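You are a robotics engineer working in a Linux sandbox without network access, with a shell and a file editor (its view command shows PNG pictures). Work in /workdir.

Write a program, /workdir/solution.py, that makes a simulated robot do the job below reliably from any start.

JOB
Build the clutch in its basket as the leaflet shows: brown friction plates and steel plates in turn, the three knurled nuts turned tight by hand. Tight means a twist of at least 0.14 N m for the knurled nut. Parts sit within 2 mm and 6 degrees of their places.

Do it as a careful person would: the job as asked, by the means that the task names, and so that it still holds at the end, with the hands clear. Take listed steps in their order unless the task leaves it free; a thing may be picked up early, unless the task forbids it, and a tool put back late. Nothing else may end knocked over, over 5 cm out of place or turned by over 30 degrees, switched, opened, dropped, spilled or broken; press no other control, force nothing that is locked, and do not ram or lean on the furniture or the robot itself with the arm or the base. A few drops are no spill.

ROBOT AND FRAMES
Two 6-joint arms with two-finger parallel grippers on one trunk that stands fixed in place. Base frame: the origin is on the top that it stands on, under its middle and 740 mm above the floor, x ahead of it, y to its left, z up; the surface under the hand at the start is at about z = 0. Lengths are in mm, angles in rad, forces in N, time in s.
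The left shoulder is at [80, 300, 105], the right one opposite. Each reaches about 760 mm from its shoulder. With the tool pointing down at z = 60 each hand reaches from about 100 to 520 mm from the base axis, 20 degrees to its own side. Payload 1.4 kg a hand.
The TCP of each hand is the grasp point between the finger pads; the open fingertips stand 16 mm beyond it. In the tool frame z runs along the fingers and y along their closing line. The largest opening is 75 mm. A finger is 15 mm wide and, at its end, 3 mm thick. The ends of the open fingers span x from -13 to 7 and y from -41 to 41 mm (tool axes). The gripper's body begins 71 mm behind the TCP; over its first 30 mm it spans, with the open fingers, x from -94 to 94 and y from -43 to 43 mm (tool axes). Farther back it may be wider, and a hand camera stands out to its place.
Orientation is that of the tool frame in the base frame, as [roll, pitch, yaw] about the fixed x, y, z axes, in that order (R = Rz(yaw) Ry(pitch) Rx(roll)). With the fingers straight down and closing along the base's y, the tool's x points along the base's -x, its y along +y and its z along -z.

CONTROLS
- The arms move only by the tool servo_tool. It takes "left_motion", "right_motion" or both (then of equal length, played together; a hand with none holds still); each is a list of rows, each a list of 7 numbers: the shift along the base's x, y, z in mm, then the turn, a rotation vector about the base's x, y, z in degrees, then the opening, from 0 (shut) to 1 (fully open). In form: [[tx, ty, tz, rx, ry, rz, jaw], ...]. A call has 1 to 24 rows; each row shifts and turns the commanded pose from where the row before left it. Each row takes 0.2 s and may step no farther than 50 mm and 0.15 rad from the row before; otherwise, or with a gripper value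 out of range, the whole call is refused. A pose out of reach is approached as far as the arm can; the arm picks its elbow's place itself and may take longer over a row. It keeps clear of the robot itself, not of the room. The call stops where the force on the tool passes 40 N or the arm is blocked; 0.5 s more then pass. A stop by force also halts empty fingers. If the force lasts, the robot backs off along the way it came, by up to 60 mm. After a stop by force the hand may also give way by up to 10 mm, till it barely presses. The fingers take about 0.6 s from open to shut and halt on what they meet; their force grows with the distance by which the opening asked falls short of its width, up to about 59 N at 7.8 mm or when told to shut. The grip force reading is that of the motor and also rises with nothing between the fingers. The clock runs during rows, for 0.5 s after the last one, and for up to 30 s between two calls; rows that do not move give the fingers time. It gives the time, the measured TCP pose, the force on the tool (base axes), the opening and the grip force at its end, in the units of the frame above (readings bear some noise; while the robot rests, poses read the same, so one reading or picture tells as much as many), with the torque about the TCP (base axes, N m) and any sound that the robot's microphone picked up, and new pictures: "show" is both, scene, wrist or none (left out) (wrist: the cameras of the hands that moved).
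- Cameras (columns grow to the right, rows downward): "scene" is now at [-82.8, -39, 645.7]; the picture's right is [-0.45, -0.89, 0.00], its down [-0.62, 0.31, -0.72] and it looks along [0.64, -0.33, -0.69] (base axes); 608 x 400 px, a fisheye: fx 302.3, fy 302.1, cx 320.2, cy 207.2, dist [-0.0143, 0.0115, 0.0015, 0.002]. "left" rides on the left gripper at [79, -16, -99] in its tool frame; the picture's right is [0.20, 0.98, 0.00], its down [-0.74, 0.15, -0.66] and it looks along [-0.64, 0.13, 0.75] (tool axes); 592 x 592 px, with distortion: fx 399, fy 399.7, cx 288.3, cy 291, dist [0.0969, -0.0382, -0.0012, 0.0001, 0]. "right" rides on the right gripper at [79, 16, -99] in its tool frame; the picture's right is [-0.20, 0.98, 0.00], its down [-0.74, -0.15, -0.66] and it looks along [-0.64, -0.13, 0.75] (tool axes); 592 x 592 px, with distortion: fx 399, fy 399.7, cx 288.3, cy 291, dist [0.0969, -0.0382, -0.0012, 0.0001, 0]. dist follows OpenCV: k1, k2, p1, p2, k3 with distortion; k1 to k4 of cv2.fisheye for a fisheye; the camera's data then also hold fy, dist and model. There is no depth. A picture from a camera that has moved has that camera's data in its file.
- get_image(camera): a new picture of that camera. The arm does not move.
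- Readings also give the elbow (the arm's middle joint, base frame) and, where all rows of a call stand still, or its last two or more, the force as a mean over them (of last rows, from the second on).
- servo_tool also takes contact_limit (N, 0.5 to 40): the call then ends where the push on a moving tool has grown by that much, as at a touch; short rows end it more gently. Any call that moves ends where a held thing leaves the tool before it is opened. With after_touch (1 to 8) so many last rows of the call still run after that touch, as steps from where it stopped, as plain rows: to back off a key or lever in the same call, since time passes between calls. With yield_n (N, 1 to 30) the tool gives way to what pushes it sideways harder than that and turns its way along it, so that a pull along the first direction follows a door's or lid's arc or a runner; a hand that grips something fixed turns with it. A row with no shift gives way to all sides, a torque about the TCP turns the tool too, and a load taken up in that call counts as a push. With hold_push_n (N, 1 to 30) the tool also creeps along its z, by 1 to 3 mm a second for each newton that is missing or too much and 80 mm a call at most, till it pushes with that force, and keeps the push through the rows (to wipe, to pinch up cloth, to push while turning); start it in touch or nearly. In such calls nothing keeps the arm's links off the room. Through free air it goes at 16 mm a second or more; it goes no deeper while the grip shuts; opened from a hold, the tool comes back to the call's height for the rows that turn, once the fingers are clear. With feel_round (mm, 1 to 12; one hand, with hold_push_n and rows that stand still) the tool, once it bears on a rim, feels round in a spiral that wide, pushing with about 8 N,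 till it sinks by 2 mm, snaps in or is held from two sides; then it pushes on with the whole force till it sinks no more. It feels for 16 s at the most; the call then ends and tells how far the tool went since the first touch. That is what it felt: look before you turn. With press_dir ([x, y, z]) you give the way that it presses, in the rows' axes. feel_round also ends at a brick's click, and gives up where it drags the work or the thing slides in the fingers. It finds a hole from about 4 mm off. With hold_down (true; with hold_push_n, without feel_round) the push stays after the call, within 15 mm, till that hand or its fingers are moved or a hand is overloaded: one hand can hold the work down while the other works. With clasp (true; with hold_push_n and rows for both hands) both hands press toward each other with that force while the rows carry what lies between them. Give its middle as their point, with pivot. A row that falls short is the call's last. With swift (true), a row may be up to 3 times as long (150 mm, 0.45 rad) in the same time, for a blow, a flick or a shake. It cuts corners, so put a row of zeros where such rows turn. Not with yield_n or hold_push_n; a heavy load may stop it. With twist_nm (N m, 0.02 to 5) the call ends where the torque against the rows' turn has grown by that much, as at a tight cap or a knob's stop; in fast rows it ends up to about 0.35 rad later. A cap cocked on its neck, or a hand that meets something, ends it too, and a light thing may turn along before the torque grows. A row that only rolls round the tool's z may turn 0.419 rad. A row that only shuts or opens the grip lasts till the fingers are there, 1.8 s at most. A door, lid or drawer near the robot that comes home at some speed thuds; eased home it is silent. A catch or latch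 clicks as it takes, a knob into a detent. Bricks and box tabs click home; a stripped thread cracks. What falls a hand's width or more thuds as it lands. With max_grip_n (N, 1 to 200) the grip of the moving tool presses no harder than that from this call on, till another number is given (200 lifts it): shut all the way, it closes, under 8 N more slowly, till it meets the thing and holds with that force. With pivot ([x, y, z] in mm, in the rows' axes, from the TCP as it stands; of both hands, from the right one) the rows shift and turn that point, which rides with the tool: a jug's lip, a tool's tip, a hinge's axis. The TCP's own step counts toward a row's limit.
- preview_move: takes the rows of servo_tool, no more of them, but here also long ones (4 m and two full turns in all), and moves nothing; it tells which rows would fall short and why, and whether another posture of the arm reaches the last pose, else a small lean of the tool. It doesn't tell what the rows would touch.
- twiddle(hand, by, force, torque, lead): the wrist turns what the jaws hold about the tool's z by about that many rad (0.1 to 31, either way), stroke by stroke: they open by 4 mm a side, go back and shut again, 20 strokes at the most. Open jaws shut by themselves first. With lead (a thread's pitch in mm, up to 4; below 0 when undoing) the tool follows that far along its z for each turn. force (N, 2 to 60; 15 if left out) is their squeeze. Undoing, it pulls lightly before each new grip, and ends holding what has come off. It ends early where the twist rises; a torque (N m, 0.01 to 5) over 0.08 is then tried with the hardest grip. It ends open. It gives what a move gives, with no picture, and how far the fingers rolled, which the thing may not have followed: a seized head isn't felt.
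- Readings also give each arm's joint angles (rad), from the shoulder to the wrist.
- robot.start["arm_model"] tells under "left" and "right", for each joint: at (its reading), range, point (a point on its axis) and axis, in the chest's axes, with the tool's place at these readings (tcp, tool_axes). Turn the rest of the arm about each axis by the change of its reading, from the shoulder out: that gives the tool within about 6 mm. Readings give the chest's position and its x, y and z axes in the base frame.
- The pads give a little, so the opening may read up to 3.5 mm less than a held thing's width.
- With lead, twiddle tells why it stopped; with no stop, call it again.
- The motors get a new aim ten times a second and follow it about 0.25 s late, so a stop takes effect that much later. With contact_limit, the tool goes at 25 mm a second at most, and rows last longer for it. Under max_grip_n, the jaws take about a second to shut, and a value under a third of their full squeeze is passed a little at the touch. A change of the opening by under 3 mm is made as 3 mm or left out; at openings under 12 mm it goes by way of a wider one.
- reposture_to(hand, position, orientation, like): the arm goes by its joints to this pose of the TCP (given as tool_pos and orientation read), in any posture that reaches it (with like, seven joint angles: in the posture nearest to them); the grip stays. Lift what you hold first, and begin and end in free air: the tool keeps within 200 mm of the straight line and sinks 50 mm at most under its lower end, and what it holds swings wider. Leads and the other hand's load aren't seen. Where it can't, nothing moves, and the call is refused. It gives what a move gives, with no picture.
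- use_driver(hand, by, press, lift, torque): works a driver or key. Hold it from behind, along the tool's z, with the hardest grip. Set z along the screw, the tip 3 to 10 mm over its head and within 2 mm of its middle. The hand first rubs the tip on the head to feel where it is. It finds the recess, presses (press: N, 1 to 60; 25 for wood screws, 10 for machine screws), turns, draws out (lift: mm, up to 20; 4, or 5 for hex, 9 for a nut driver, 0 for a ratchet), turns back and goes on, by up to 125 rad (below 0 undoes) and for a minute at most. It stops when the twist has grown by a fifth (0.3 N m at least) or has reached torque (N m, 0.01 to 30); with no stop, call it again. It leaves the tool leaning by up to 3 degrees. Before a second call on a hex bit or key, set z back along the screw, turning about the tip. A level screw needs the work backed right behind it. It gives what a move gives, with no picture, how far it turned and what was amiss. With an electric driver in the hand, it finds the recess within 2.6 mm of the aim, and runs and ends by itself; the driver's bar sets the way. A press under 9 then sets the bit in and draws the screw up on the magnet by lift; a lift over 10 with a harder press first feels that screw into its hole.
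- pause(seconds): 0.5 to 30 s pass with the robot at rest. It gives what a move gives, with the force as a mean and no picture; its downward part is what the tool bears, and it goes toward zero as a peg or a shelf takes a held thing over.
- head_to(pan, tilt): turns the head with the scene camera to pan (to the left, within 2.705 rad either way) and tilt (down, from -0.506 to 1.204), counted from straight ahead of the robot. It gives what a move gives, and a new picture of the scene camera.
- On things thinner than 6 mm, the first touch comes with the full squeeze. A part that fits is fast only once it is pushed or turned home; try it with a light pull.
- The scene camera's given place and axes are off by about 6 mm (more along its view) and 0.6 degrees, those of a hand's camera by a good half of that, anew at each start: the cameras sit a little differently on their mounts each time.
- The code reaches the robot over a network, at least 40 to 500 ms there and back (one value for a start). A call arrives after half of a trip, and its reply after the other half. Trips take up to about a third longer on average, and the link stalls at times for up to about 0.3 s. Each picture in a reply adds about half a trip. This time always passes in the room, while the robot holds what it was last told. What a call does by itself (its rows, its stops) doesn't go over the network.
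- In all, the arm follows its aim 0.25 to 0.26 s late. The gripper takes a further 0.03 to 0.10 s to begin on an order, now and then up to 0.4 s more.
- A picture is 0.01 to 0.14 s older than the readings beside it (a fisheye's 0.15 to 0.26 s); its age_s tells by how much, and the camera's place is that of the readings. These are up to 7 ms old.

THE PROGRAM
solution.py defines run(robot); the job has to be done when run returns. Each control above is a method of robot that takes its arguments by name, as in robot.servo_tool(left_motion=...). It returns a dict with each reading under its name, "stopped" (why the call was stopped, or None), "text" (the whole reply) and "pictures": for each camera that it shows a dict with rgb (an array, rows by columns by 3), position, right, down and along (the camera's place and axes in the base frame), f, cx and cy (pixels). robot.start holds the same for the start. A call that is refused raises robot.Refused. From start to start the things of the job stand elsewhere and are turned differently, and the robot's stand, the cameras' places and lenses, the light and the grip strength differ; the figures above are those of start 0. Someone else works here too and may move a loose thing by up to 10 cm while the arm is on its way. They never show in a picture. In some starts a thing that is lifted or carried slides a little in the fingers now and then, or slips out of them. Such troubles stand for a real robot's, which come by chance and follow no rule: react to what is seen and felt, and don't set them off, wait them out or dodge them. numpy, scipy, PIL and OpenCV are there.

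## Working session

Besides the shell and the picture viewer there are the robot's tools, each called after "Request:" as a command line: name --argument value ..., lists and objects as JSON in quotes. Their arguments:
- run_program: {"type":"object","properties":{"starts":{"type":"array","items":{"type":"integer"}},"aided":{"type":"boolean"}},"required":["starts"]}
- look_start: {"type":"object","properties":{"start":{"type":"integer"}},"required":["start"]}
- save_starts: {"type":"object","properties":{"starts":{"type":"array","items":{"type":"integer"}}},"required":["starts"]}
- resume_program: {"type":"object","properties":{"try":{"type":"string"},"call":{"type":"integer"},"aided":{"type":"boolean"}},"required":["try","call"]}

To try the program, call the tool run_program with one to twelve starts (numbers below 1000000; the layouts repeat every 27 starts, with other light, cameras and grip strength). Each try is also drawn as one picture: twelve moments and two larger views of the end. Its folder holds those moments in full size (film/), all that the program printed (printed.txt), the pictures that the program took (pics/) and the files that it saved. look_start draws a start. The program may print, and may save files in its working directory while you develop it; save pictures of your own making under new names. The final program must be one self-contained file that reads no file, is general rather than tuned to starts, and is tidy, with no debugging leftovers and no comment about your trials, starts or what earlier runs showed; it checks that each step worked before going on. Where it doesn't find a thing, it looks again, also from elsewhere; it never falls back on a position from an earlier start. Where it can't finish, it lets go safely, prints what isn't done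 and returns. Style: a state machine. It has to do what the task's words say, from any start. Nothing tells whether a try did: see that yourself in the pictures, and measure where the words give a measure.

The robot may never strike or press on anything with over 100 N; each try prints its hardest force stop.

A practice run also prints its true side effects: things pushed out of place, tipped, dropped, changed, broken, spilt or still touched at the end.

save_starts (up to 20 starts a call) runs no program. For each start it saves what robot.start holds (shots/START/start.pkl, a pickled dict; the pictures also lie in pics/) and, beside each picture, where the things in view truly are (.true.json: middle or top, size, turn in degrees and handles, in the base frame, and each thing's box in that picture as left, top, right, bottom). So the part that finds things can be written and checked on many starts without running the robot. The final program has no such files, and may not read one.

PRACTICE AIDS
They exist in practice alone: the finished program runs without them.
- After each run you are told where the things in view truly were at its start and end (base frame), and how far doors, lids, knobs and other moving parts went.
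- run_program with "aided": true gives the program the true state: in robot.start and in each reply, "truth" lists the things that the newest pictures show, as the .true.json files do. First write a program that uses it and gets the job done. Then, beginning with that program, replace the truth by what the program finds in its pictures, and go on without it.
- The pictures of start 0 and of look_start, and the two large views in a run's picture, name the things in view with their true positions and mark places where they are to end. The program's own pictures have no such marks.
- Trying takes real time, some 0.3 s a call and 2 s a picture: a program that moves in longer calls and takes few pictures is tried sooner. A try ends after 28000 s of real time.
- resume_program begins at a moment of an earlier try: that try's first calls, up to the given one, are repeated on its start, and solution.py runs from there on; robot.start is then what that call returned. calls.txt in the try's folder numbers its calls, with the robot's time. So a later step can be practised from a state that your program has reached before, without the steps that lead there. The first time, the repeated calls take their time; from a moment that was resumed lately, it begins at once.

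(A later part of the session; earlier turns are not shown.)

```bash
cd /workdir; cat src/a_geometry.py src/b_shapes.py
```

```text
"""Builds the clutch in its basket: plates, pressure plate, bearing, pin, springs, retainers and nuts.

Everything is reckoned in the frame of the work fixture: the origin on the table under the basket,
x toward the racks, z up. Edge models of the fixture and of the parts are fitted to the pictures;
the fits on the fixture also correct the arms' readings. A state machine finds each part, clears it,
takes it, lines it up over its place by sight, sets it and checks it.
"""
from dataclasses import dataclass, field
from itertools import product

import cv2
import numpy as np
from numpy import cos, pi, radians, sin
from numpy.linalg import inv, norm
from scipy.spatial import ConvexHull, cKDTree

# ---------------------------------------------------------------- geometry

UP = np.array([0.0, 0.0, 1.0])
DOWN = np.diag([-1.0, 1.0, -1.0])


def unit(v):
    v = np.asarray(v, float)
    return v / (norm(v, axis=-1, keepdims=True) + 1e-12)


def rx(a):
    return np.array([[1, 0, 0], [0, cos(a), -sin(a)], [0, sin(a), cos(a)]])


def ry(a):
    return np.array([[cos(a), 0, sin(a)], [0, 1, 0], [-sin(a), 0, cos(a)]])


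def rz(a):
    return np.array([[cos(a), -sin(a), 0], [sin(a), cos(a), 0], [0, 0, 1]])


def rot(v):
    return cv2.Rodrigues(np.array(v, float))[0]


def rotvec(R):
    v = np.array([R[2, 1] - R[1, 2], R[0, 2] - R[2, 0], R[1, 0] - R[0, 1]]) / 2
    c = (np.trace(R) - 1) / 2
    if c < -0.99:
        return cv2.Rodrigues(np.array(R, float))[0].ravel()
    return v * np.arctan2(norm(v), c) / norm(v) if norm(v) > 1e-9 else v


def swing(a, b):
    """The shortest turn that takes direction a to direction b."""
    a, b = unit(a), unit(b)
    axis = np.cross(a, b)
    if norm(axis) < 1e-6 and a @ b < 0:
        return rot(pi * unit(np.cross(a, [0.6, 0.8, 0.01])))
    return rot(unit(axis) * np.arctan2(norm(axis), a @ b))


def pose(R=None, p=(0, 0, 0)):
    T = np.eye(4)
    T[:3, 3] = p
    if R is not None:
        T[:3, :3] = R
    return T


def apply(T, points):
    return np.asarray(points, float) @ T[:3, :3].T + T[:3, 3]


def nudge(T, d):
    """T shifted by d[:3] and turned about its own origin by d[3:]."""
    return pose(rot(d[3:]) @ T[:3, :3], T[:3, 3] + d[:3])


def gap(A, B):
    """The nudge that takes A to B."""
    return np.r_[B[:3, 3] - A[:3, 3], rotvec(B[:3, :3] @ A[:3, :3].T)]


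def lifted(T, height):
    return pose(None, height * UP) @ T


def tilt(T):
    """Degrees between a thing's axis and the vertical."""
    return np.degrees(np.arccos(np.clip(T[2, 2], -1, 1)))


def spread(xy, z, lean, yaw):
    """A pose's covariance from its standard deviations in mm and degrees."""
    return np.diag(np.r_[xy, xy, z, radians([lean, lean, yaw])] ** 2)


def box(xs, ys, zs):
    """Corners of a box; the first four go round its face at zs[0]."""
    round_about = ((0, 0), (1, 0), (1, 1), (0, 1))
    return np.array([(xs[i], ys[j], z) for z in zs for i, j in round_about], float)


def faces(corners):
    return np.unique(ConvexHull(corners).equations.round(3), axis=0)


# ---------------------------------------------------------------- models of the things

class Shape:
    """A solid of turned profiles and convex blocks, with points along the edges that show."""

    def __init__(self, step=1.5):
        self.step = step
        self.points, self.tangents = np.zeros((0, 3)), np.zeros((0, 3))
        self.cones, self.blocks, self.corners, self.skins = [], [], [], {}

    def edge(self, points, tangents):
        self.points = np.vstack([self.points, points])
        self.tangents = np.vstack([self.tangents, tangents])
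        return self

    def circle(self, r, z, at=(0, 0), arc=(0, 360)):
        first, last = radians(arc)
        n = max(4, int(max(r, 3) * (last - first) / self.step))
        a = first + (np.arange(n) + 0.5) * (last - first) / n
        return self.edge(np.c_[at[0] + r * cos(a), at[1] + r * sin(a), 0 * a + z], np.c_[-sin(a), cos(a), 0 * a])

    def line(self, a, b):
        a, b = np.array(a, float), np.array(b, float)
        n = max(1, int(norm(b - a) / self.step + 0.37))
        return self.edge(a + np.outer((np.arange(n) + 0.5) / n, b - a), np.tile(unit(b - a), (n, 1)))

    def lathe(self, profile, rims, at=(0, 0), sides=True):
        """A profile of (r, z) turned about the vertical; rims lists the profile's points that show as edges."""
        for k in rims:
            self.circle(*profile[k], at)
        self.cones += [(*at, *a, *b, sides) for a, b in zip(profile, profile[1:])]
        return self

    def block(self, corners, edges=(), turn=0):
        corners = np.array(corners, float) @ rz(radians(turn)).T
        self.corners.append(corners)
        self.blocks.append(faces(corners))
        for path in edges:
            for a, b in zip(path, path[1:]):
                self.line(corners[a], corners[b])
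        return self

    def outline(self, eye):
        """Edge points and tangents, with the flanks of the turned solids as they show from the eye."""
        points, tangents = [self.points], [self.tangents]
        for x, y, r0, z0, r1, z1, sides in self.cones:
            if not sides or z1 - z0 < 1.4:
                continue
            e = eye[:2] - (x, y)
            k = (r0 + (r1 - r0) * (eye[2] - z0) / (z1 - z0)) / (norm(e) + 1e-9)
            if abs(k) >= 1:
                continue
            n = max(1, int((z1 - z0) / self.step + 0.37))
            for a in np.arctan2(e[1], e[0]) + np.array([-1, 1]) * np.arccos(k):
                low, high = (np.array([x + r * cos(a), y + r * sin(a), z]) for r, z in ((r0 + .02, z0), (r1 + .02, z1)))
                points.append(low + np.outer((np.arange(n) + 0.5) / n, high - low))
                tangents.append(np.tile(unit(high - low), (n, 1)))
        return np.vstack(points), np.vstack(tangents)

    def hides(self, eye, P, grow=-0.15):
        """Which of the points P the solid hides from the eye."""
        length = norm(eye - P, axis=1)
        D = (eye - P) / length[:, None]
        hidden = np.zeros(len(P), bool)
        with np.errstate(all='ignore'):
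            for x, y, r0, z0, r1, z1, _ in self.cones:
                X, Y = P[:, 0] - x, P[:, 1] - y
                if abs(z1 - z0) < 1e-3:
                    t = (z0 - P[:, 2]) / D[:, 2]
                    r = np.hypot(X + t * D[:, 0], Y + t * D[:, 1])
                    hidden |= (t > 0.5) & (t < length) & (r > min(r0, r1)) & (r < max(r0, r1))
                    continue
                slope = (r1 - r0) / (z1 - z0)
                r, w = r0 + slope * (P[:, 2] - z0), slope * D[:, 2]
                a, b = D[:, 0] ** 2 + D[:, 1] ** 2 - w * w, X * D[:, 0] + Y * D[:, 1] - r * w
                root = np.sqrt(b * b - a * (X * X + Y * Y - r * r))
                for t in ((root - b) / a, (-root - b) / a):
                    z = P[:, 2] + t * D[:, 2]
                    hidden |= (t > 0.5) & (t < length) & (z > min(z0, z1)) & (z < max(z0, z1))
            for planes in self.blocks:
                d = planes[:, :3] @ D.T
                t = (grow - planes[:, :3] @ P.T - planes[:, 3:]) / np.where(np.abs(d) < 1e-9, 1e-9, d)
                hidden |= np.maximum(np.where(d < 0, t, 0).max(0), 0) < np.minimum(np.where(d < 0, 1e9, t).min(0), length)
        return hidden

    def skin(self, step):
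        """Points all over the surface, about a step apart."""
        if step not in self.skins:
            points = []
            for x, y, r0, z0, r1, z1, _ in self.cones:
                for t in np.linspace(0, 1, int(np.hypot(r1 - r0, z1 - z0) / step) + 2):
                    r = r0 + t * (r1 - r0)
                    a = np.linspace(0, 2 * pi, int(2 * pi * r / step) + 6, endpoint=False)
                    points.append(np.c_[x + r * cos(a), y + r * sin(a), 0 * a + z0 + t * (z1 - z0)])
            for corners in self.corners:
                for a, b, c in corners[ConvexHull(corners).simplices]:
                    n = int(max(norm(a - b), norm(b - c), norm(c - a)) / step) + 2
                    s, t = (g.ravel() for g in np.meshgrid(*[np.linspace(0, 1, n)] * 2))
                    points.append((a + np.outer(s, b - a) + np.outer(t, c - a))[s + t < 1.0001])
            points = np.vstack(points)
            self.skins[step] = points[np.unique((points / (0.6 * step)).round(), axis=0, return_index=True)[1]]
        return self.skins[step]

    def size(self):
        """Centre and radius of a ball round the solid."""
        if 'ball' not in self.skins:
            points = self.skin(8)
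            centre = (points.min(0) + points.max(0)) / 2
            self.skins['ball'] = centre, norm(points - centre, axis=1).max() + 2
        return self.skins['ball']


POSTS = [rz(k * 2 * pi / 3) @ [26.45, 0, 0] for k in range(3)]
HUB_TOP, STUD_TOP, STACK_FLOOR = 57.45, 102.0, 36.5


def basket_shape():
    s = Shape().block(box((-67.85, 67.85), (-67.85, 67.85), (7, 0)), [(0, 1, 2, 3, 0)])
    for at in product((-60.4, 60.4), repeat=2):
        s.circle(4.2, 7.3, at)
    s.lathe([(63.5, 7), (63.5, 19), (58, 19), (58, 24), (0, 24)], (), sides=False)
    s.lathe([(51, 35.5), (51, STACK_FLOOR), (34.1, STACK_FLOOR), (34.1, 54.5), (32, HUB_TOP), (0, HUB_TOP)],
            (1, 3, 4), sides=False)
    levels = ((52.5, 8.93, 24), (57.55, 8.93, 24), (52.5, 8.93, 57.8), (57.55, 8.93, 57.8),
              (55.15, 14.65, 62), (57.55, 14.65, 62))
    for k, side in product(range(6), (1, -1)):
        corners = []
        for r, half_slot, z in levels:
            a = pi / 6 - np.arcsin(half_slot / r)
            corners += [(r, 0, z), (r * cos(a), side * r * sin(a), z)]
        s.block(corners, [(1, 5, 9, 11, 7, 3), (4, 5, 7), (8, 9), (10, 11)], 60 * k)
    spline = [(r, y, z) for z in (STACK_FLOOR, 53.75) for r in (33.1, 37.8) for y in (-4.5, 4.5)]
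    spline += [(r, y, HUB_TOP) for r in (33.5, 31.5) for y in (-0.6, 0.6)]
    for k in range(12):
        s.block(spline, [(2, 6, 8), (3, 7, 9), (6, 7), (2, 3)], 15 + 30 * k)
    for post in POSTS:
        s.lathe([(5, HUB_TOP), (5, 86.5), (3, 88.5), (3, 101.3), (2.3, STUD_TOP), (0, STUD_TOP)], (0, 1, 4), post[:2])
    return s


def stand_shape():
    s = Shape(2).lathe([(24, 0), (24, 3), (0, 3)], (1,)).circle(3, 3.2)
    for k in range(3):
        s.block(box((20, 55), (-3, 3), (12, 0)), [(0, 1, 2, 3, 0), (1, 5), (2, 6)], 120 * k)
    return s


def rack_shape():
    s = Shape(3).block(box((-22, 22), (-150, 150), (12, 0)), [(0, 1, 2, 3, 0)])
    for at in product((-16, 16), (-144, 144)):
        s.circle(2.7, 12.2, at)
    return s


def friction_shape():
    s = Shape().lathe([(51, -1.5), (51, 1.5), (38.5, 1.5), (38.5, -1.5), (51, -1.5)], ())
    s.circle(50.3, 1.5).circle(39, 1.5)
    for k in range(6):
        s.block(box((50.4, 57.5), (-7.75, 7.75), (1.5, -1.5)), [(0, 1, 2, 3)], 30 + 60 * k)
    for k in range(24):
        R = rz(radians(15 * k + 0.9))
        s.line(R @ [39, 0, 1.5], R @ [50.3, 0, 1.5])
    return s


def steel_shape():
    s = Shape().lathe([(51, -1), (51, 1), (38.5, 1), (38.5, -1), (51, -1)], (0, 1))
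    tooth = [(r, y, z) for z in (1, -1) for r, y in ((38.3, 3.65), (35, 3.25), (35, -3.25), (38.3, -3.65))]
    for k in range(12):
        s.circle(38.5, 1, arc=(30 * k + 5.4, 30 * k + 24.6)).block(tooth, [(0, 1, 2, 3)], 30 * k)
    return s


def pressure_shape():
    s = Shape().lathe([(0, -10), (51, -10), (51, -4), (15.7, -4), (15.7, 10), (14.3, 10), (13.3, 9), (13.3, 4), (0, 4)],
                      (1, 2, 3, 4, 5))
    for post in POSTS:
        s.circle(5.55, -4, post[:2])
    return s


def finger_shape(width):
    sections = ((16, -5, 7, 0, 2.8), (-10.5, -27.6, 6.6, 0.7, 7.7), (-35, -50.1, 6.9, 2.4, 17.6), (-71, -94, 7, 0, 18))
    s = Shape(1)
    for side in (1, -1):
        rings = [box((x0, x1), side * (width / 2 + np.array([y0, y1])), (z,)) for z, x0, x1, y0, y1 in sections]
        for k, edges in enumerate(([(4, 0, 1, 2, 6)], [(0, 4), (2, 6)], [])):
            s.block(np.vstack(rings[k:k + 2]), edges)
    return s


def turned(profile, rims):
    return Shape(0.8).lathe(profile, rims)


@dataclass(eq=False)
class Kind:
    """A kind of part. Its origin is its middle, its z the axis that points up once it is built in."""
    name: str
    count: int
    shape: Shape
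    radius: float
    half: float                 # half of its height
    colour: str
    bites: tuple                # how far below its top the fingertips reach, best first
    waist: tuple = None         # radius and middle height of the band that the fingers hold
    fold: int = 0               # degrees after which it looks the same again; 0 if it is round
    either_way: bool = True     # the same when upside down


FRICTION = Kind('friction plate', 4, friction_shape(), 51, 1.5, 'brown', (5.5, 2.6), fold=60)
STEEL = Kind('steel plate', 3, steel_shape(), 51, 1, 'metal', (5, 1.7), fold=30)
PRESSURE = Kind('pressure plate', 1, pressure_shape(), 51, 10, 'metal', (10, 7), (15.7, 4), 120, False)
BEARING = Kind('release bearing', 1,
               turned([(5.1, -5), (13, -5), (13, 5), (10.8, 5), (7.35, 5), (5.1, 5), (5.1, -5)], range(6))
               .circle(10.8, -5).circle(7.35, -5), 13, 5, 'metal', (5.5, 7.5, 3.8), (13, 0))
PIN = Kind('lifter pin', 1,
           turned([(0, -10.25), (4.7, -10.25), (4.7, -1.3), (7.5, -1.3), (7.5, 8.75), (6, 10.25), (0, 10.25)], (1, 3, 5)),
           7.5, 10.25, 'grey', (9, 6), (7.5, 4), either_way=False)
SPRING = Kind('spring', 3, turned([(5.9, -14), (8.5, -14), (8.5, 14), (5.9, 14), (5.9, -14)], range(4)),
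              8.5, 14, 'red', (11, 7), (8.5, 5))
RETAINER = Kind('spring retainer', 3,
                turned([(4.5, -2), (10, -2), (10, 2), (4.5, 2), (3.3, 0.8), (3.3, -0.8), (4.5, -2)], range(4)),
                10, 2, 'grey', (6.5, 3.6), (10, 0))
NUT = Kind('knurled nut', 3,
           turned([(3.27, -7), (6.1, -7), (6.1, -3.6), (10, -3.6), (10, 7), (3.27, 7), (3.27, -7)], range(6)),
           10, 7, 'yellow', (9.5, 6), (10, 2), either_way=False)
PLATES = (FRICTION, STEEL, PRESSURE)
SMALL = (BEARING, PIN, SPRING, RETAINER, NUT)

BASKET, STAND, RACK = basket_shape(), stand_shape(), rack_shape()
STANDS = list(product((-110, 30), (-305, -165, 165, 305)))
FIXTURE = ([(BASKET, pose())] + [(STAND, pose(None, (x, y, 0))) for x, y in STANDS]
           + [(RACK, pose(None, (135, y, 0))) for y in (-240, 240)])
POCKETS = {NUT: [(135, -y, 10) for y in (115, 165, 215)], RETAINER: [(135, y, 20) for y in (115, 165, 215)]}

# The bench that the fixture is screwed to, and what stands on it.
BENCH = np.array([(-360, -700), (420, 700)])
WALL = Shape().block(box((415, 440), (-760, 760), (0, 500)))
BINS = Shape().block(box((226, 405), (-625, -398), (0, 78)))
LEAFLET = Shape(5).block([(x, y, z) for x, z in ((0, 0), (134, 265), (193, 0)) for y in (-210, 210)], [(0, 1, 3, 2, 0)])
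POLE = Shape().lathe([(52, 0), (52, 12), (32, 12), (32, 620), (0, 620)], ())
ARM_PLATE = Shape().block(box((-38, 38), (-104, 104), (0, 5)))


@dataclass(eq=False)
class Part:
    kind: Kind
    T: np.ndarray
    sure: float = 0.0           # pixels to a millimetre in the best picture that its model has fitted
    built: bool = False
    tries: int = 0
    barred: list = field(default_factory=list)   # tool poses that have failed on it

    @property
    def p(self):
        return self.T[:3, 3]
```

```bash
cd /workdir; cat src/c_vision.py src/d_arm.py
```

```text
# ---------------------------------------------------------------- pictures and edge fits

@dataclass
class Fit:
    T: np.ndarray
    score: float = 0.0          # how much of the outline lies on edges of the picture
    count: int = 0              # edge points in sight
    info: np.ndarray = None     # what the picture tells of the pose (an inverse covariance)


class View:
    """A picture, its lens, its camera's pose T, and the known solids that may stand in front of things."""

    def __init__(self, picture):
        self.rgb = np.ascontiguousarray(picture['rgb'])
        u, _, vt = np.linalg.svd(np.array([picture['right'], picture['down'], picture['along']], float).T)
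        self.given = self.T = pose(u @ vt, picture['position'])
        self.focal = np.array([picture['f'], picture.get('fy', picture['f'])])
        self.centre = np.array([picture['cx'], picture['cy']])
        self.dist = np.array(picture['dist'], float)
        self.fisheye = picture['model'] == 'fisheye'
        self.soft = cv2.GaussianBlur(22 * np.sqrt(self.rgb.astype(np.float32) + 12), (0, 0), 0.7)
        self.solids, self.cache = [], {}

    @property
    def eye(self):
        return self.T[:3, 3]

    def project(self, P):
        X, k = (np.asarray(P, float) - self.eye) @ self.T[:3, :3], self.dist
        if self.fisheye:
            r = np.hypot(X[..., 0], X[..., 1]) + 1e-9
            t = np.arctan2(r, X[..., 2])
            scale = t * np.polyval([k[3], k[2], k[1], k[0], 1], t * t) / r
            return X[..., :2] * scale[..., None] * self.focal + self.centre
        z = np.maximum(X[..., 2], 1e-3)
        x, y = X[..., 0] / z, X[..., 1] / z
        r2 = np.minimum(x * x + y * y, 1.6)
        g = 1 + r2 * (k[0] + r2 * (k[1] + r2 * k[4]))
        return np.stack([x * g + 2 * k[2] * x * y + k[3] * (r2 + 2 * x * x),
                         y * g + 2 * k[3] * x * y + k[2] * (r2 + 2 * y * y)], -1) * self.focal + self.centre

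    def rays(self, uv):
        uv = np.asarray(uv, float)
        lens = np.array([[self.focal[0], 0, self.centre[0]], [0, self.focal[1], self.centre[1]], [0, 0, 1]])
        undistort = cv2.fisheye.undistortPoints if self.fisheye else cv2.undistortPoints
        flat = undistort(uv.reshape(-1, 1, 2), lens, self.dist).reshape(uv.shape)
        return unit(np.concatenate([flat, np.ones(flat.shape[:-1] + (1,))], -1)) @ self.T[:3, :3].T

    def ground(self, uv, z):
        """Where the pixels' rays meet the height z."""
        d = self.rays(uv)
        return self.eye + d * ((z - self.eye[2]) / np.minimum(d[..., 2], -1e-3))[..., None]

    def scale(self, p):
        """Pixels to a millimetre at p."""
        return self.focal[0] / norm(p - self.eye)

    def framed(self, uv, border=3):
        return np.all((uv > border) & (uv < np.array(self.rgb.shape[1::-1]) - 1 - border), axis=-1)

    def behind(self, shape, T, P, grow=0.5):
        """Which points a solid hides."""
        centre, radius = shape.size()
        back = inv(T)
        eye, Q = apply(back, self.eye), apply(back, P)
        rays = unit(Q - eye)
        hidden = (centre - eye) @ (centre - eye) - (rays @ (centre - eye)) ** 2 < (radius + grow) ** 2
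        if hidden.any():
            hidden[hidden] = shape.hides(eye, Q[hidden], grow)
        return hidden

    def shows(self, P, but=None):
        """Which points are in the picture, with no known solid (but those of one owner) in front of them."""
        seen = self.framed(self.project(P))
        if not seen.any():
            return seen
        middle = P[seen].mean(0)
        line, width = middle - self.eye, norm(P[seen] - middle, axis=1).max()
        for owner, shape, T in self.solids:
            centre, radius = shape.size()
            offset = apply(T, centre) - self.eye
            apart = norm(offset - line * np.clip(offset @ line / (line @ line), 0, 1))
            if owner is not but and apart < radius + width:
                seen[seen] = ~self.behind(shape, T, P[seen])
        return seen

    def edges(self, shape, T, but=None):
        """The shape's edge points that are in sight, and their tangents, in its own frame."""
        eye = apply(inv(T), self.eye)
        P, D = shape.outline(eye)
        keep = norm(np.cross(unit(P - eye), D), axis=1) > 0.3
        keep[keep] = ~shape.hides(eye, P[keep])
        keep[keep] = self.shows(apply(T, P[keep]), but)
        return P[keep], D[keep]

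    def trace(self, P, D):
        """Pixels and picture normals of edge points."""
        uv = self.project(P)
        return uv, unit(self.project(P + 0.2 * D) - uv)[:, ::-1] * [1, -1]

    def steps(self, uv, normal, reach):
        """The strongest changes of colour along each normal: their offsets and weights."""
        s = np.arange(-reach - 0.5, reach + 0.6, 0.5)
        line, along = uv[:, None] + s[:, None] * normal[:, None], 1.2 * normal[:, None, ::-1] * [1, -1]
        a, b, c = (sample(self.soft, line + k * along) for k in (-1, 0, 1))
        mean = (a + b + c) / 3
        g = np.maximum(norm(mean[:, 2:] - mean[:, :-2], axis=-1) - norm(c - a, axis=-1)[:, 1:-1] / 2.4, 0)
        left, mid, right = g[:, :-2], g[:, 1:-1], g[:, 2:]
        peak = np.where((mid > left) & (mid >= right) & (mid > 3), mid, 0)
        at = s[2:-2] + 0.25 * (left - right) / np.minimum(left - 2 * mid + right, -1e-6) * (peak > 0)
        best = np.argsort(-peak, 1)[:, :4]
        peak = np.take_along_axis(peak, best, 1)
        return np.take_along_axis(at, best, 1), peak / (peak + 12)

    def fit(self, shape, T, cov, prior=None, sigmas=(4, 2.5, 1.5, 1, 0.7), but=None):
        """Draws the shape from T onto the picture's edges; cov is how far it may be from the prior pose."""
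        prior, stiffness = T if prior is None else prior, inv(cov)
        for k, sigma in enumerate(sigmas):
            if k % 2 == 0:
                P, D = self.edges(shape, T, but)
            if len(P) < 8:
                return Fit(T)
            X = apply(T, P)
            uv, normal = self.trace(X, D @ T[:3, :3].T)
            at, strength = self.steps(uv, normal, int(2.5 * sigma + 2))
            G = np.stack([((self.project(X + 0.01 * e) - uv) * normal).sum(1) * 100 for e in np.eye(3)], 1)
            J, off, d = np.c_[G, np.cross(X - T[:3, 3], G)], gap(prior, T), np.zeros(6)
            for _ in range(8):
                pull = strength * np.exp(-0.5 * ((at - (J @ d)[:, None]) / sigma) ** 2)
                total = pull.sum(1)
                found = total / (total + 0.25)
                weight = found / (2 * sigma ** 2)
                info = J.T @ (J * weight[:, None])
                d = np.linalg.solve(info + stiffness,
                                    J.T @ (weight * (pull * at).sum(1) / (total + 1e-9)) - stiffness @ off)
            T = nudge(T, d)
        return Fit(T, found.mean(), len(P), info)

    def grain(self):
        """The edges' directions as doubled angles, weighted by how clear the edges are."""
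        if 'grain' not in self.cache:
            gx, gy = cv2.Sobel(self.soft, -1, 1, 0) / 8, cv2.Sobel(self.soft, -1, 0, 1) / 8
            xx, yy, xy = (gx * gx).sum(2), (gy * gy).sum(2), (gx * gy).sum(2)
            m = np.sqrt(xx + yy) + 1e-6
            weight = (m > 2) / ((m + 8) * m)
            self.cache['grain'] = cv2.GaussianBlur(np.dstack([(xx - yy) * weight, 2 * xy * weight]), (0, 0), 1.5)
        return self.cache['grain']

    def slide(self, shape, T, reach, but=None):
        """Slides the shape across the picture, by up to reach pixels, to where its outline matches best."""
        P, D = self.edges(shape, T, but)
        if len(P) < 8:
            return Fit(T)
        uv, n = self.trace(apply(T, P), D @ T[:3, :3].T)
        pixel = uv.round().astype(int)
        (x0, y0), (x1, y1) = pixel.min(0), pixel.max(0) + 1
        template = np.zeros((y1 - y0, x1 - x0, 2), np.float32)
        np.add.at(template, (pixel[:, 1] - y0, pixel[:, 0] - x0),
                  np.c_[n[:, 0] ** 2 - n[:, 1] ** 2, 2 * n[:, 0] * n[:, 1]])
        padded = cv2.copyMakeBorder(self.grain(), *[reach] * 4, cv2.BORDER_CONSTANT)
        match = cv2.matchTemplate(padded[y0:y1 + 2 * reach, x0:x1 + 2 * reach], template, cv2.TM_CCORR) / len(P)
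        _, score, _, place = cv2.minMaxLoc(match)
        turn = swing(*self.rays([uv.mean(0), uv.mean(0) + place - reach]))
        return Fit(pose(turn, self.eye - turn @ self.eye) @ T, score, len(P))

    def search(self, shape, guesses, cov, reach, keep=4, but=None):
        """The best fit from several guesses."""
        slid = sorted((self.slide(shape, T, reach, but) for T in guesses), key=lambda f: -f.score)
        return max((self.fit(shape, f.T, cov, but=but) for f in slid[:keep]), key=lambda f: f.score)


def sample(image, uv):
    uv = np.asarray(uv, np.float32)
    grid = uv if uv.ndim == 3 else uv[None]
    values = cv2.remap(image, grid[..., 0], grid[..., 1], cv2.INTER_LINEAR, borderMode=cv2.BORDER_REPLICATE)
    return values if uv.ndim == 3 else values[0]


class Group:
    """Several placed shapes, fitted as one."""

    def __init__(self, members):
        self.members = members

    def outline(self, eye):
        points, tangents = [], []
        for shape, T in self.members:
            own_eye = apply(inv(T), eye)
            P, D = shape.outline(own_eye)
            keep = ~shape.hides(own_eye, P)
            points.append(apply(T, P[keep]))
            tangents.append(D[keep] @ T[:3, :3].T)
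        return np.vstack(points), np.vstack(tangents)

    def hides(self, eye, P):
        return (norm(P[:, :2], axis=1) > 90) & BASKET.hides(eye, P)


KIT = Group(FIXTURE)


# ---------------------------------------------------------------- the arms

LOWEST = np.array([-2.583, -1.536, 0.27, -1.536, 0.035, -2.059])
HIGHEST = np.array([3.019, 2.059, 3.054, 1.536, 3.107, 2.059])
OPEN = 75.0
ROWS = 24

# An arm's errors: its stand (6), its joints' zeros (6), their sag (3), its hand (6), and what changes from place to place (6).
ERROR_SIZES = np.r_[12, 12, 8, radians([0.7, 0.7, 1.2]), radians([2.5] * 6), radians([0.5] * 3),
                    2, 2, 2, radians([0.6] * 3), 0.8, 0.8, 0.8, radians([0.25] * 3)]
LOCAL = slice(21, 27)


class Arm:
    """One arm: its kinematics, what has been learnt of their errors, and its moves."""

    def __init__(self, robot, hand):
        self.robot, self.hand, self.sign = robot, hand, 1 if hand == 'right' else -1
        self.foot = np.array([60.0, -300 * self.sign, 105])
        self.stand = pose()         # the robot's base frame in the fixture's frame
        self.errors, self.cov = np.zeros(27), np.diag(ERROR_SIZES ** 2)
        self.mount = None           # the camera in the tool frame
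        self.calibrated = False
        self.jaw = OPEN
        self.q = self.cut_short = None
        self.read(robot.start)
        self.aim = self.reading     # where the commands so far would bring the tool, as it is read

    # -- the arm as it is read

    def chain(self, q):
        """The places of shoulder, elbow and both wrist joints, and the tool's pose, in the base frame."""
        R = rz(self.sign * q[0])
        joints = [self.foot + R @ [20, 0, 0]]
        for angle, link in zip(q[1:4], ([0, 0, 264], [-60, 0, 245], [0, 0, 74])):
            R = R @ ry(angle)
            joints.append(joints[-1] + R @ link)
        R = R @ rx(self.sign * (q[4] - pi / 2)) @ rz(self.sign * q[5])
        return np.array(joints), pose(R, joints[-1] + R @ [44, 0, 166.3])

    def angles(self, T):
        """Joint angles for a tool pose in the base frame; beyond reach the elbow comes out straight."""
        R = T[:3, :3]
        wrist = T[:3, 3] - R @ [44, 0, 166.3] - self.foot
        azimuth = np.arctan2(wrist[1], wrist[0])
        local = rz(-azimuth) @ R
        lean, pitch = -np.arcsin(np.clip(local[1, 2], -1, 1)), np.arctan2(local[0, 2], local[2, 2]) % (2 * pi)
        rest = rx(-lean) @ ry(-pitch) @ local
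        u, v = np.hypot(*wrist[:2]) - 20 - 74 * sin(pitch), wrist[2] - 74 * cos(pitch)
        forearm = np.hypot(60, 245)
        bend = np.arccos(np.clip((u * u + v * v - 264 ** 2 - forearm ** 2) / (2 * 264 * forearm), -1, 1))
        shoulder = np.arctan2(u, v) - np.arctan2(forearm * sin(bend), 264 + forearm * cos(bend))
        elbow = bend + np.arctan2(60, 245)
        return np.array([self.sign * azimuth, shoulder, elbow, pitch - shoulder - elbow,
                         pi / 2 + self.sign * lean, self.sign * np.arctan2(rest[1, 0], rest[0, 0])])

    def read(self, reply):
        roll, pitch, yaw = reply[self.hand + '_orientation']
        reading = pose(rz(yaw) @ ry(pitch) @ rx(roll), reply[self.hand + '_tool_pos'])
        if self.q is not None:
            self.forget(norm(gap(self.reading, reading) * [1, 1, 1, 150, 150, 150]))
        self.reading, self.q = reading, self.angles(reading)
        self.width, self.force = reply[self.hand + '_width'], np.array(reply[self.hand + '_ft_force'])
        return reply

    # -- the arm as it truly stands

    @staticmethod
    def bent(q, errors):
        """How far the joints truly stand from their readings."""
        hand, forearm, upper_arm = 150 * sin(q[1:4].sum()), 250 * sin(q[1] + q[2] - 0.24), 264 * sin(q[1])
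        levers = np.array([upper_arm + forearm + hand, forearm + hand, hand]) / 400
        return errors[6:12] + np.r_[0, errors[12:15] * levers, 0, 0]

    def ends(self, errors):
        return nudge(self.stand, errors[:6]), nudge(pose(), errors[15:21] + errors[LOCAL])

    def tool(self, q=None, errors=None):
        """The tool's true pose at the readings q."""
        q, errors = self.q if q is None else q, self.errors if errors is None else errors
        stand, hand = self.ends(errors)
        return stand @ self.chain(q + self.bent(q, errors))[1] @ hand

    def joints(self, q):
        return apply(self.ends(self.errors)[0], self.chain(q + self.bent(q, self.errors))[0])

    def base(self):
        return apply(self.ends(self.errors)[0], self.foot)

    def solve(self, T, margin=0.04):
        """The readings at which the tool truly has the pose T, or None."""
        stand, hand = self.ends(self.errors)
        true = self.angles(inv(stand) @ T @ inv(hand))
        q = true - self.bent(true - self.bent(true, self.errors), self.errors)
        within = np.all(q > LOWEST + margin) and np.all(q < HIGHEST - margin) and true[2] > LOWEST[2]
        return q if within else None

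    def facing(self, p, pitch=0, roll=0):
        """A tool pose at p, leaning away from the arm's base by pitch degrees."""
        out = np.asarray(p, float) - self.base()
        return pose(rz(np.arctan2(out[1], out[0])) @ ry(-radians(pitch)) @ rz(radians(roll)) @ DOWN, p)

    def forget(self, travel):
        """What was learnt for one place fades as the arm moves on."""
        fade = np.ones(27)
        fade[LOCAL] = np.exp(-0.03 - travel / 120) if travel > 0.3 else 1
        self.errors = self.errors * fade
        self.cov = self.cov * np.outer(fade, fade) + np.diag((1 - fade ** 2) * ERROR_SIZES ** 2)

    def sensitivity(self):
        """How each error moves the fixture as the hand's camera sees it."""
        back = inv(self.tool())
        return np.array([gap(pose(), self.tool(errors=self.errors + 1e-4 * e) @ back) for e in np.eye(27)]).T / -1e-4

    def learn(self, J, fit):
        """Takes in where a picture shows the fixture."""
        S, gain, info = J @ self.cov @ J.T, self.cov @ J.T, 0.05 * fit.info
        self.errors = self.errors + gain @ np.linalg.solve(S, gap(pose(), fit.T))
        self.cov = self.cov - gain @ info @ inv(S @ info + np.eye(6)) @ gain.T
        self.cov = (self.cov + self.cov.T) / 2

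    # -- moves

    def play(self, path, trust=0.35, **options):
        """Runs through the joint readings in path, a row for each; with no path it stands still for a row.

        The joints trail their command. A share (trust) of what they then lack is taken as lasting, and is
        made up for in the next move.
        """
        poses = [self.chain(q)[1] for q in path] or [self.aim]
        while True:
            part, poses = poses[:ROWS], poses[ROWS:]
            steps = [gap(a, b) for a, b in zip([self.aim] + part, part)]
            rows = [[*map(float, np.r_[d[:3], np.degrees(d[3:])]), self.jaw / OPEN] for d in steps]
            reply = self.read(self.robot.servo_tool(**{self.hand + '_motion': rows}, **options))
            self.cut_short = reply['stopped'] or next((str(reply[k]) for k in reply if 'out of reach' in k), None)
            self.aim = self.reading if self.cut_short else part[-1]
            if self.cut_short or not poses:
                self.aim = nudge(self.aim, trust * gap(self.aim, self.reading))
                return reply

    def between(self, a, b, step):
        """Joint readings from a to b, so that the tool steps no farther than step."""
        poses = [self.chain(a + t * (b - a))[1] for t in np.linspace(0, 1, 9)]
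        steps = np.array([gap(A, B) for A, B in zip(poses, poses[1:])])
        n = int(8 * max(norm(steps[:, :3], axis=1).max() / step, norm(steps[:, 3:], axis=1).max() / 0.138)) + 1
        return [a + (b - a) * (k + 1) / n for k in range(n)]

    def follow(self, route, step=42, **options):
        """Goes through the joint readings of a route."""
        legs = zip([self.angles(self.aim)] + route, route)
        return self.play([q for a, b in legs for q in self.between(a, b, step)], **options)

    def glide(self, *goals, step=12, **options):
        """Goes in straight lines through true poses."""
        start, route = self.tool(self.angles(self.aim)), []
        for goal in goals:
            d = gap(start, goal)
            n = int(max(norm(d[:3]) / step, norm(d[3:]) / 0.12)) + 1
            route += [self.solve(nudge(start, d * (k + 1) / n), -0.01) for k in range(n)]
            start = goal
        if route[-1] is None:
            raise Trouble('the %s arm cannot reach that far' % self.hand)
        return self.follow([q for q in route if q is not None], **options)

    def settle(self, goal, sideways, upward, tries=3):
        """Works off what the soft joints leave between the tool and its goal."""
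        for _ in range(tries):
            d = gap(goal, self.tool())
            if norm(d[:2]) < sideways and abs(d[2]) < upward and norm(d[3:]) < radians(1):
                break
            self.aim = nudge(self.aim, 0.5 * gap(self.aim, self.reading))
            self.glide(goal)

    def grip(self, width, **options):
        self.jaw = float(np.clip(width, 0, OPEN))
        return self.play([], 0, **options)


class Trouble(Exception):
    """A step did not work."""
```

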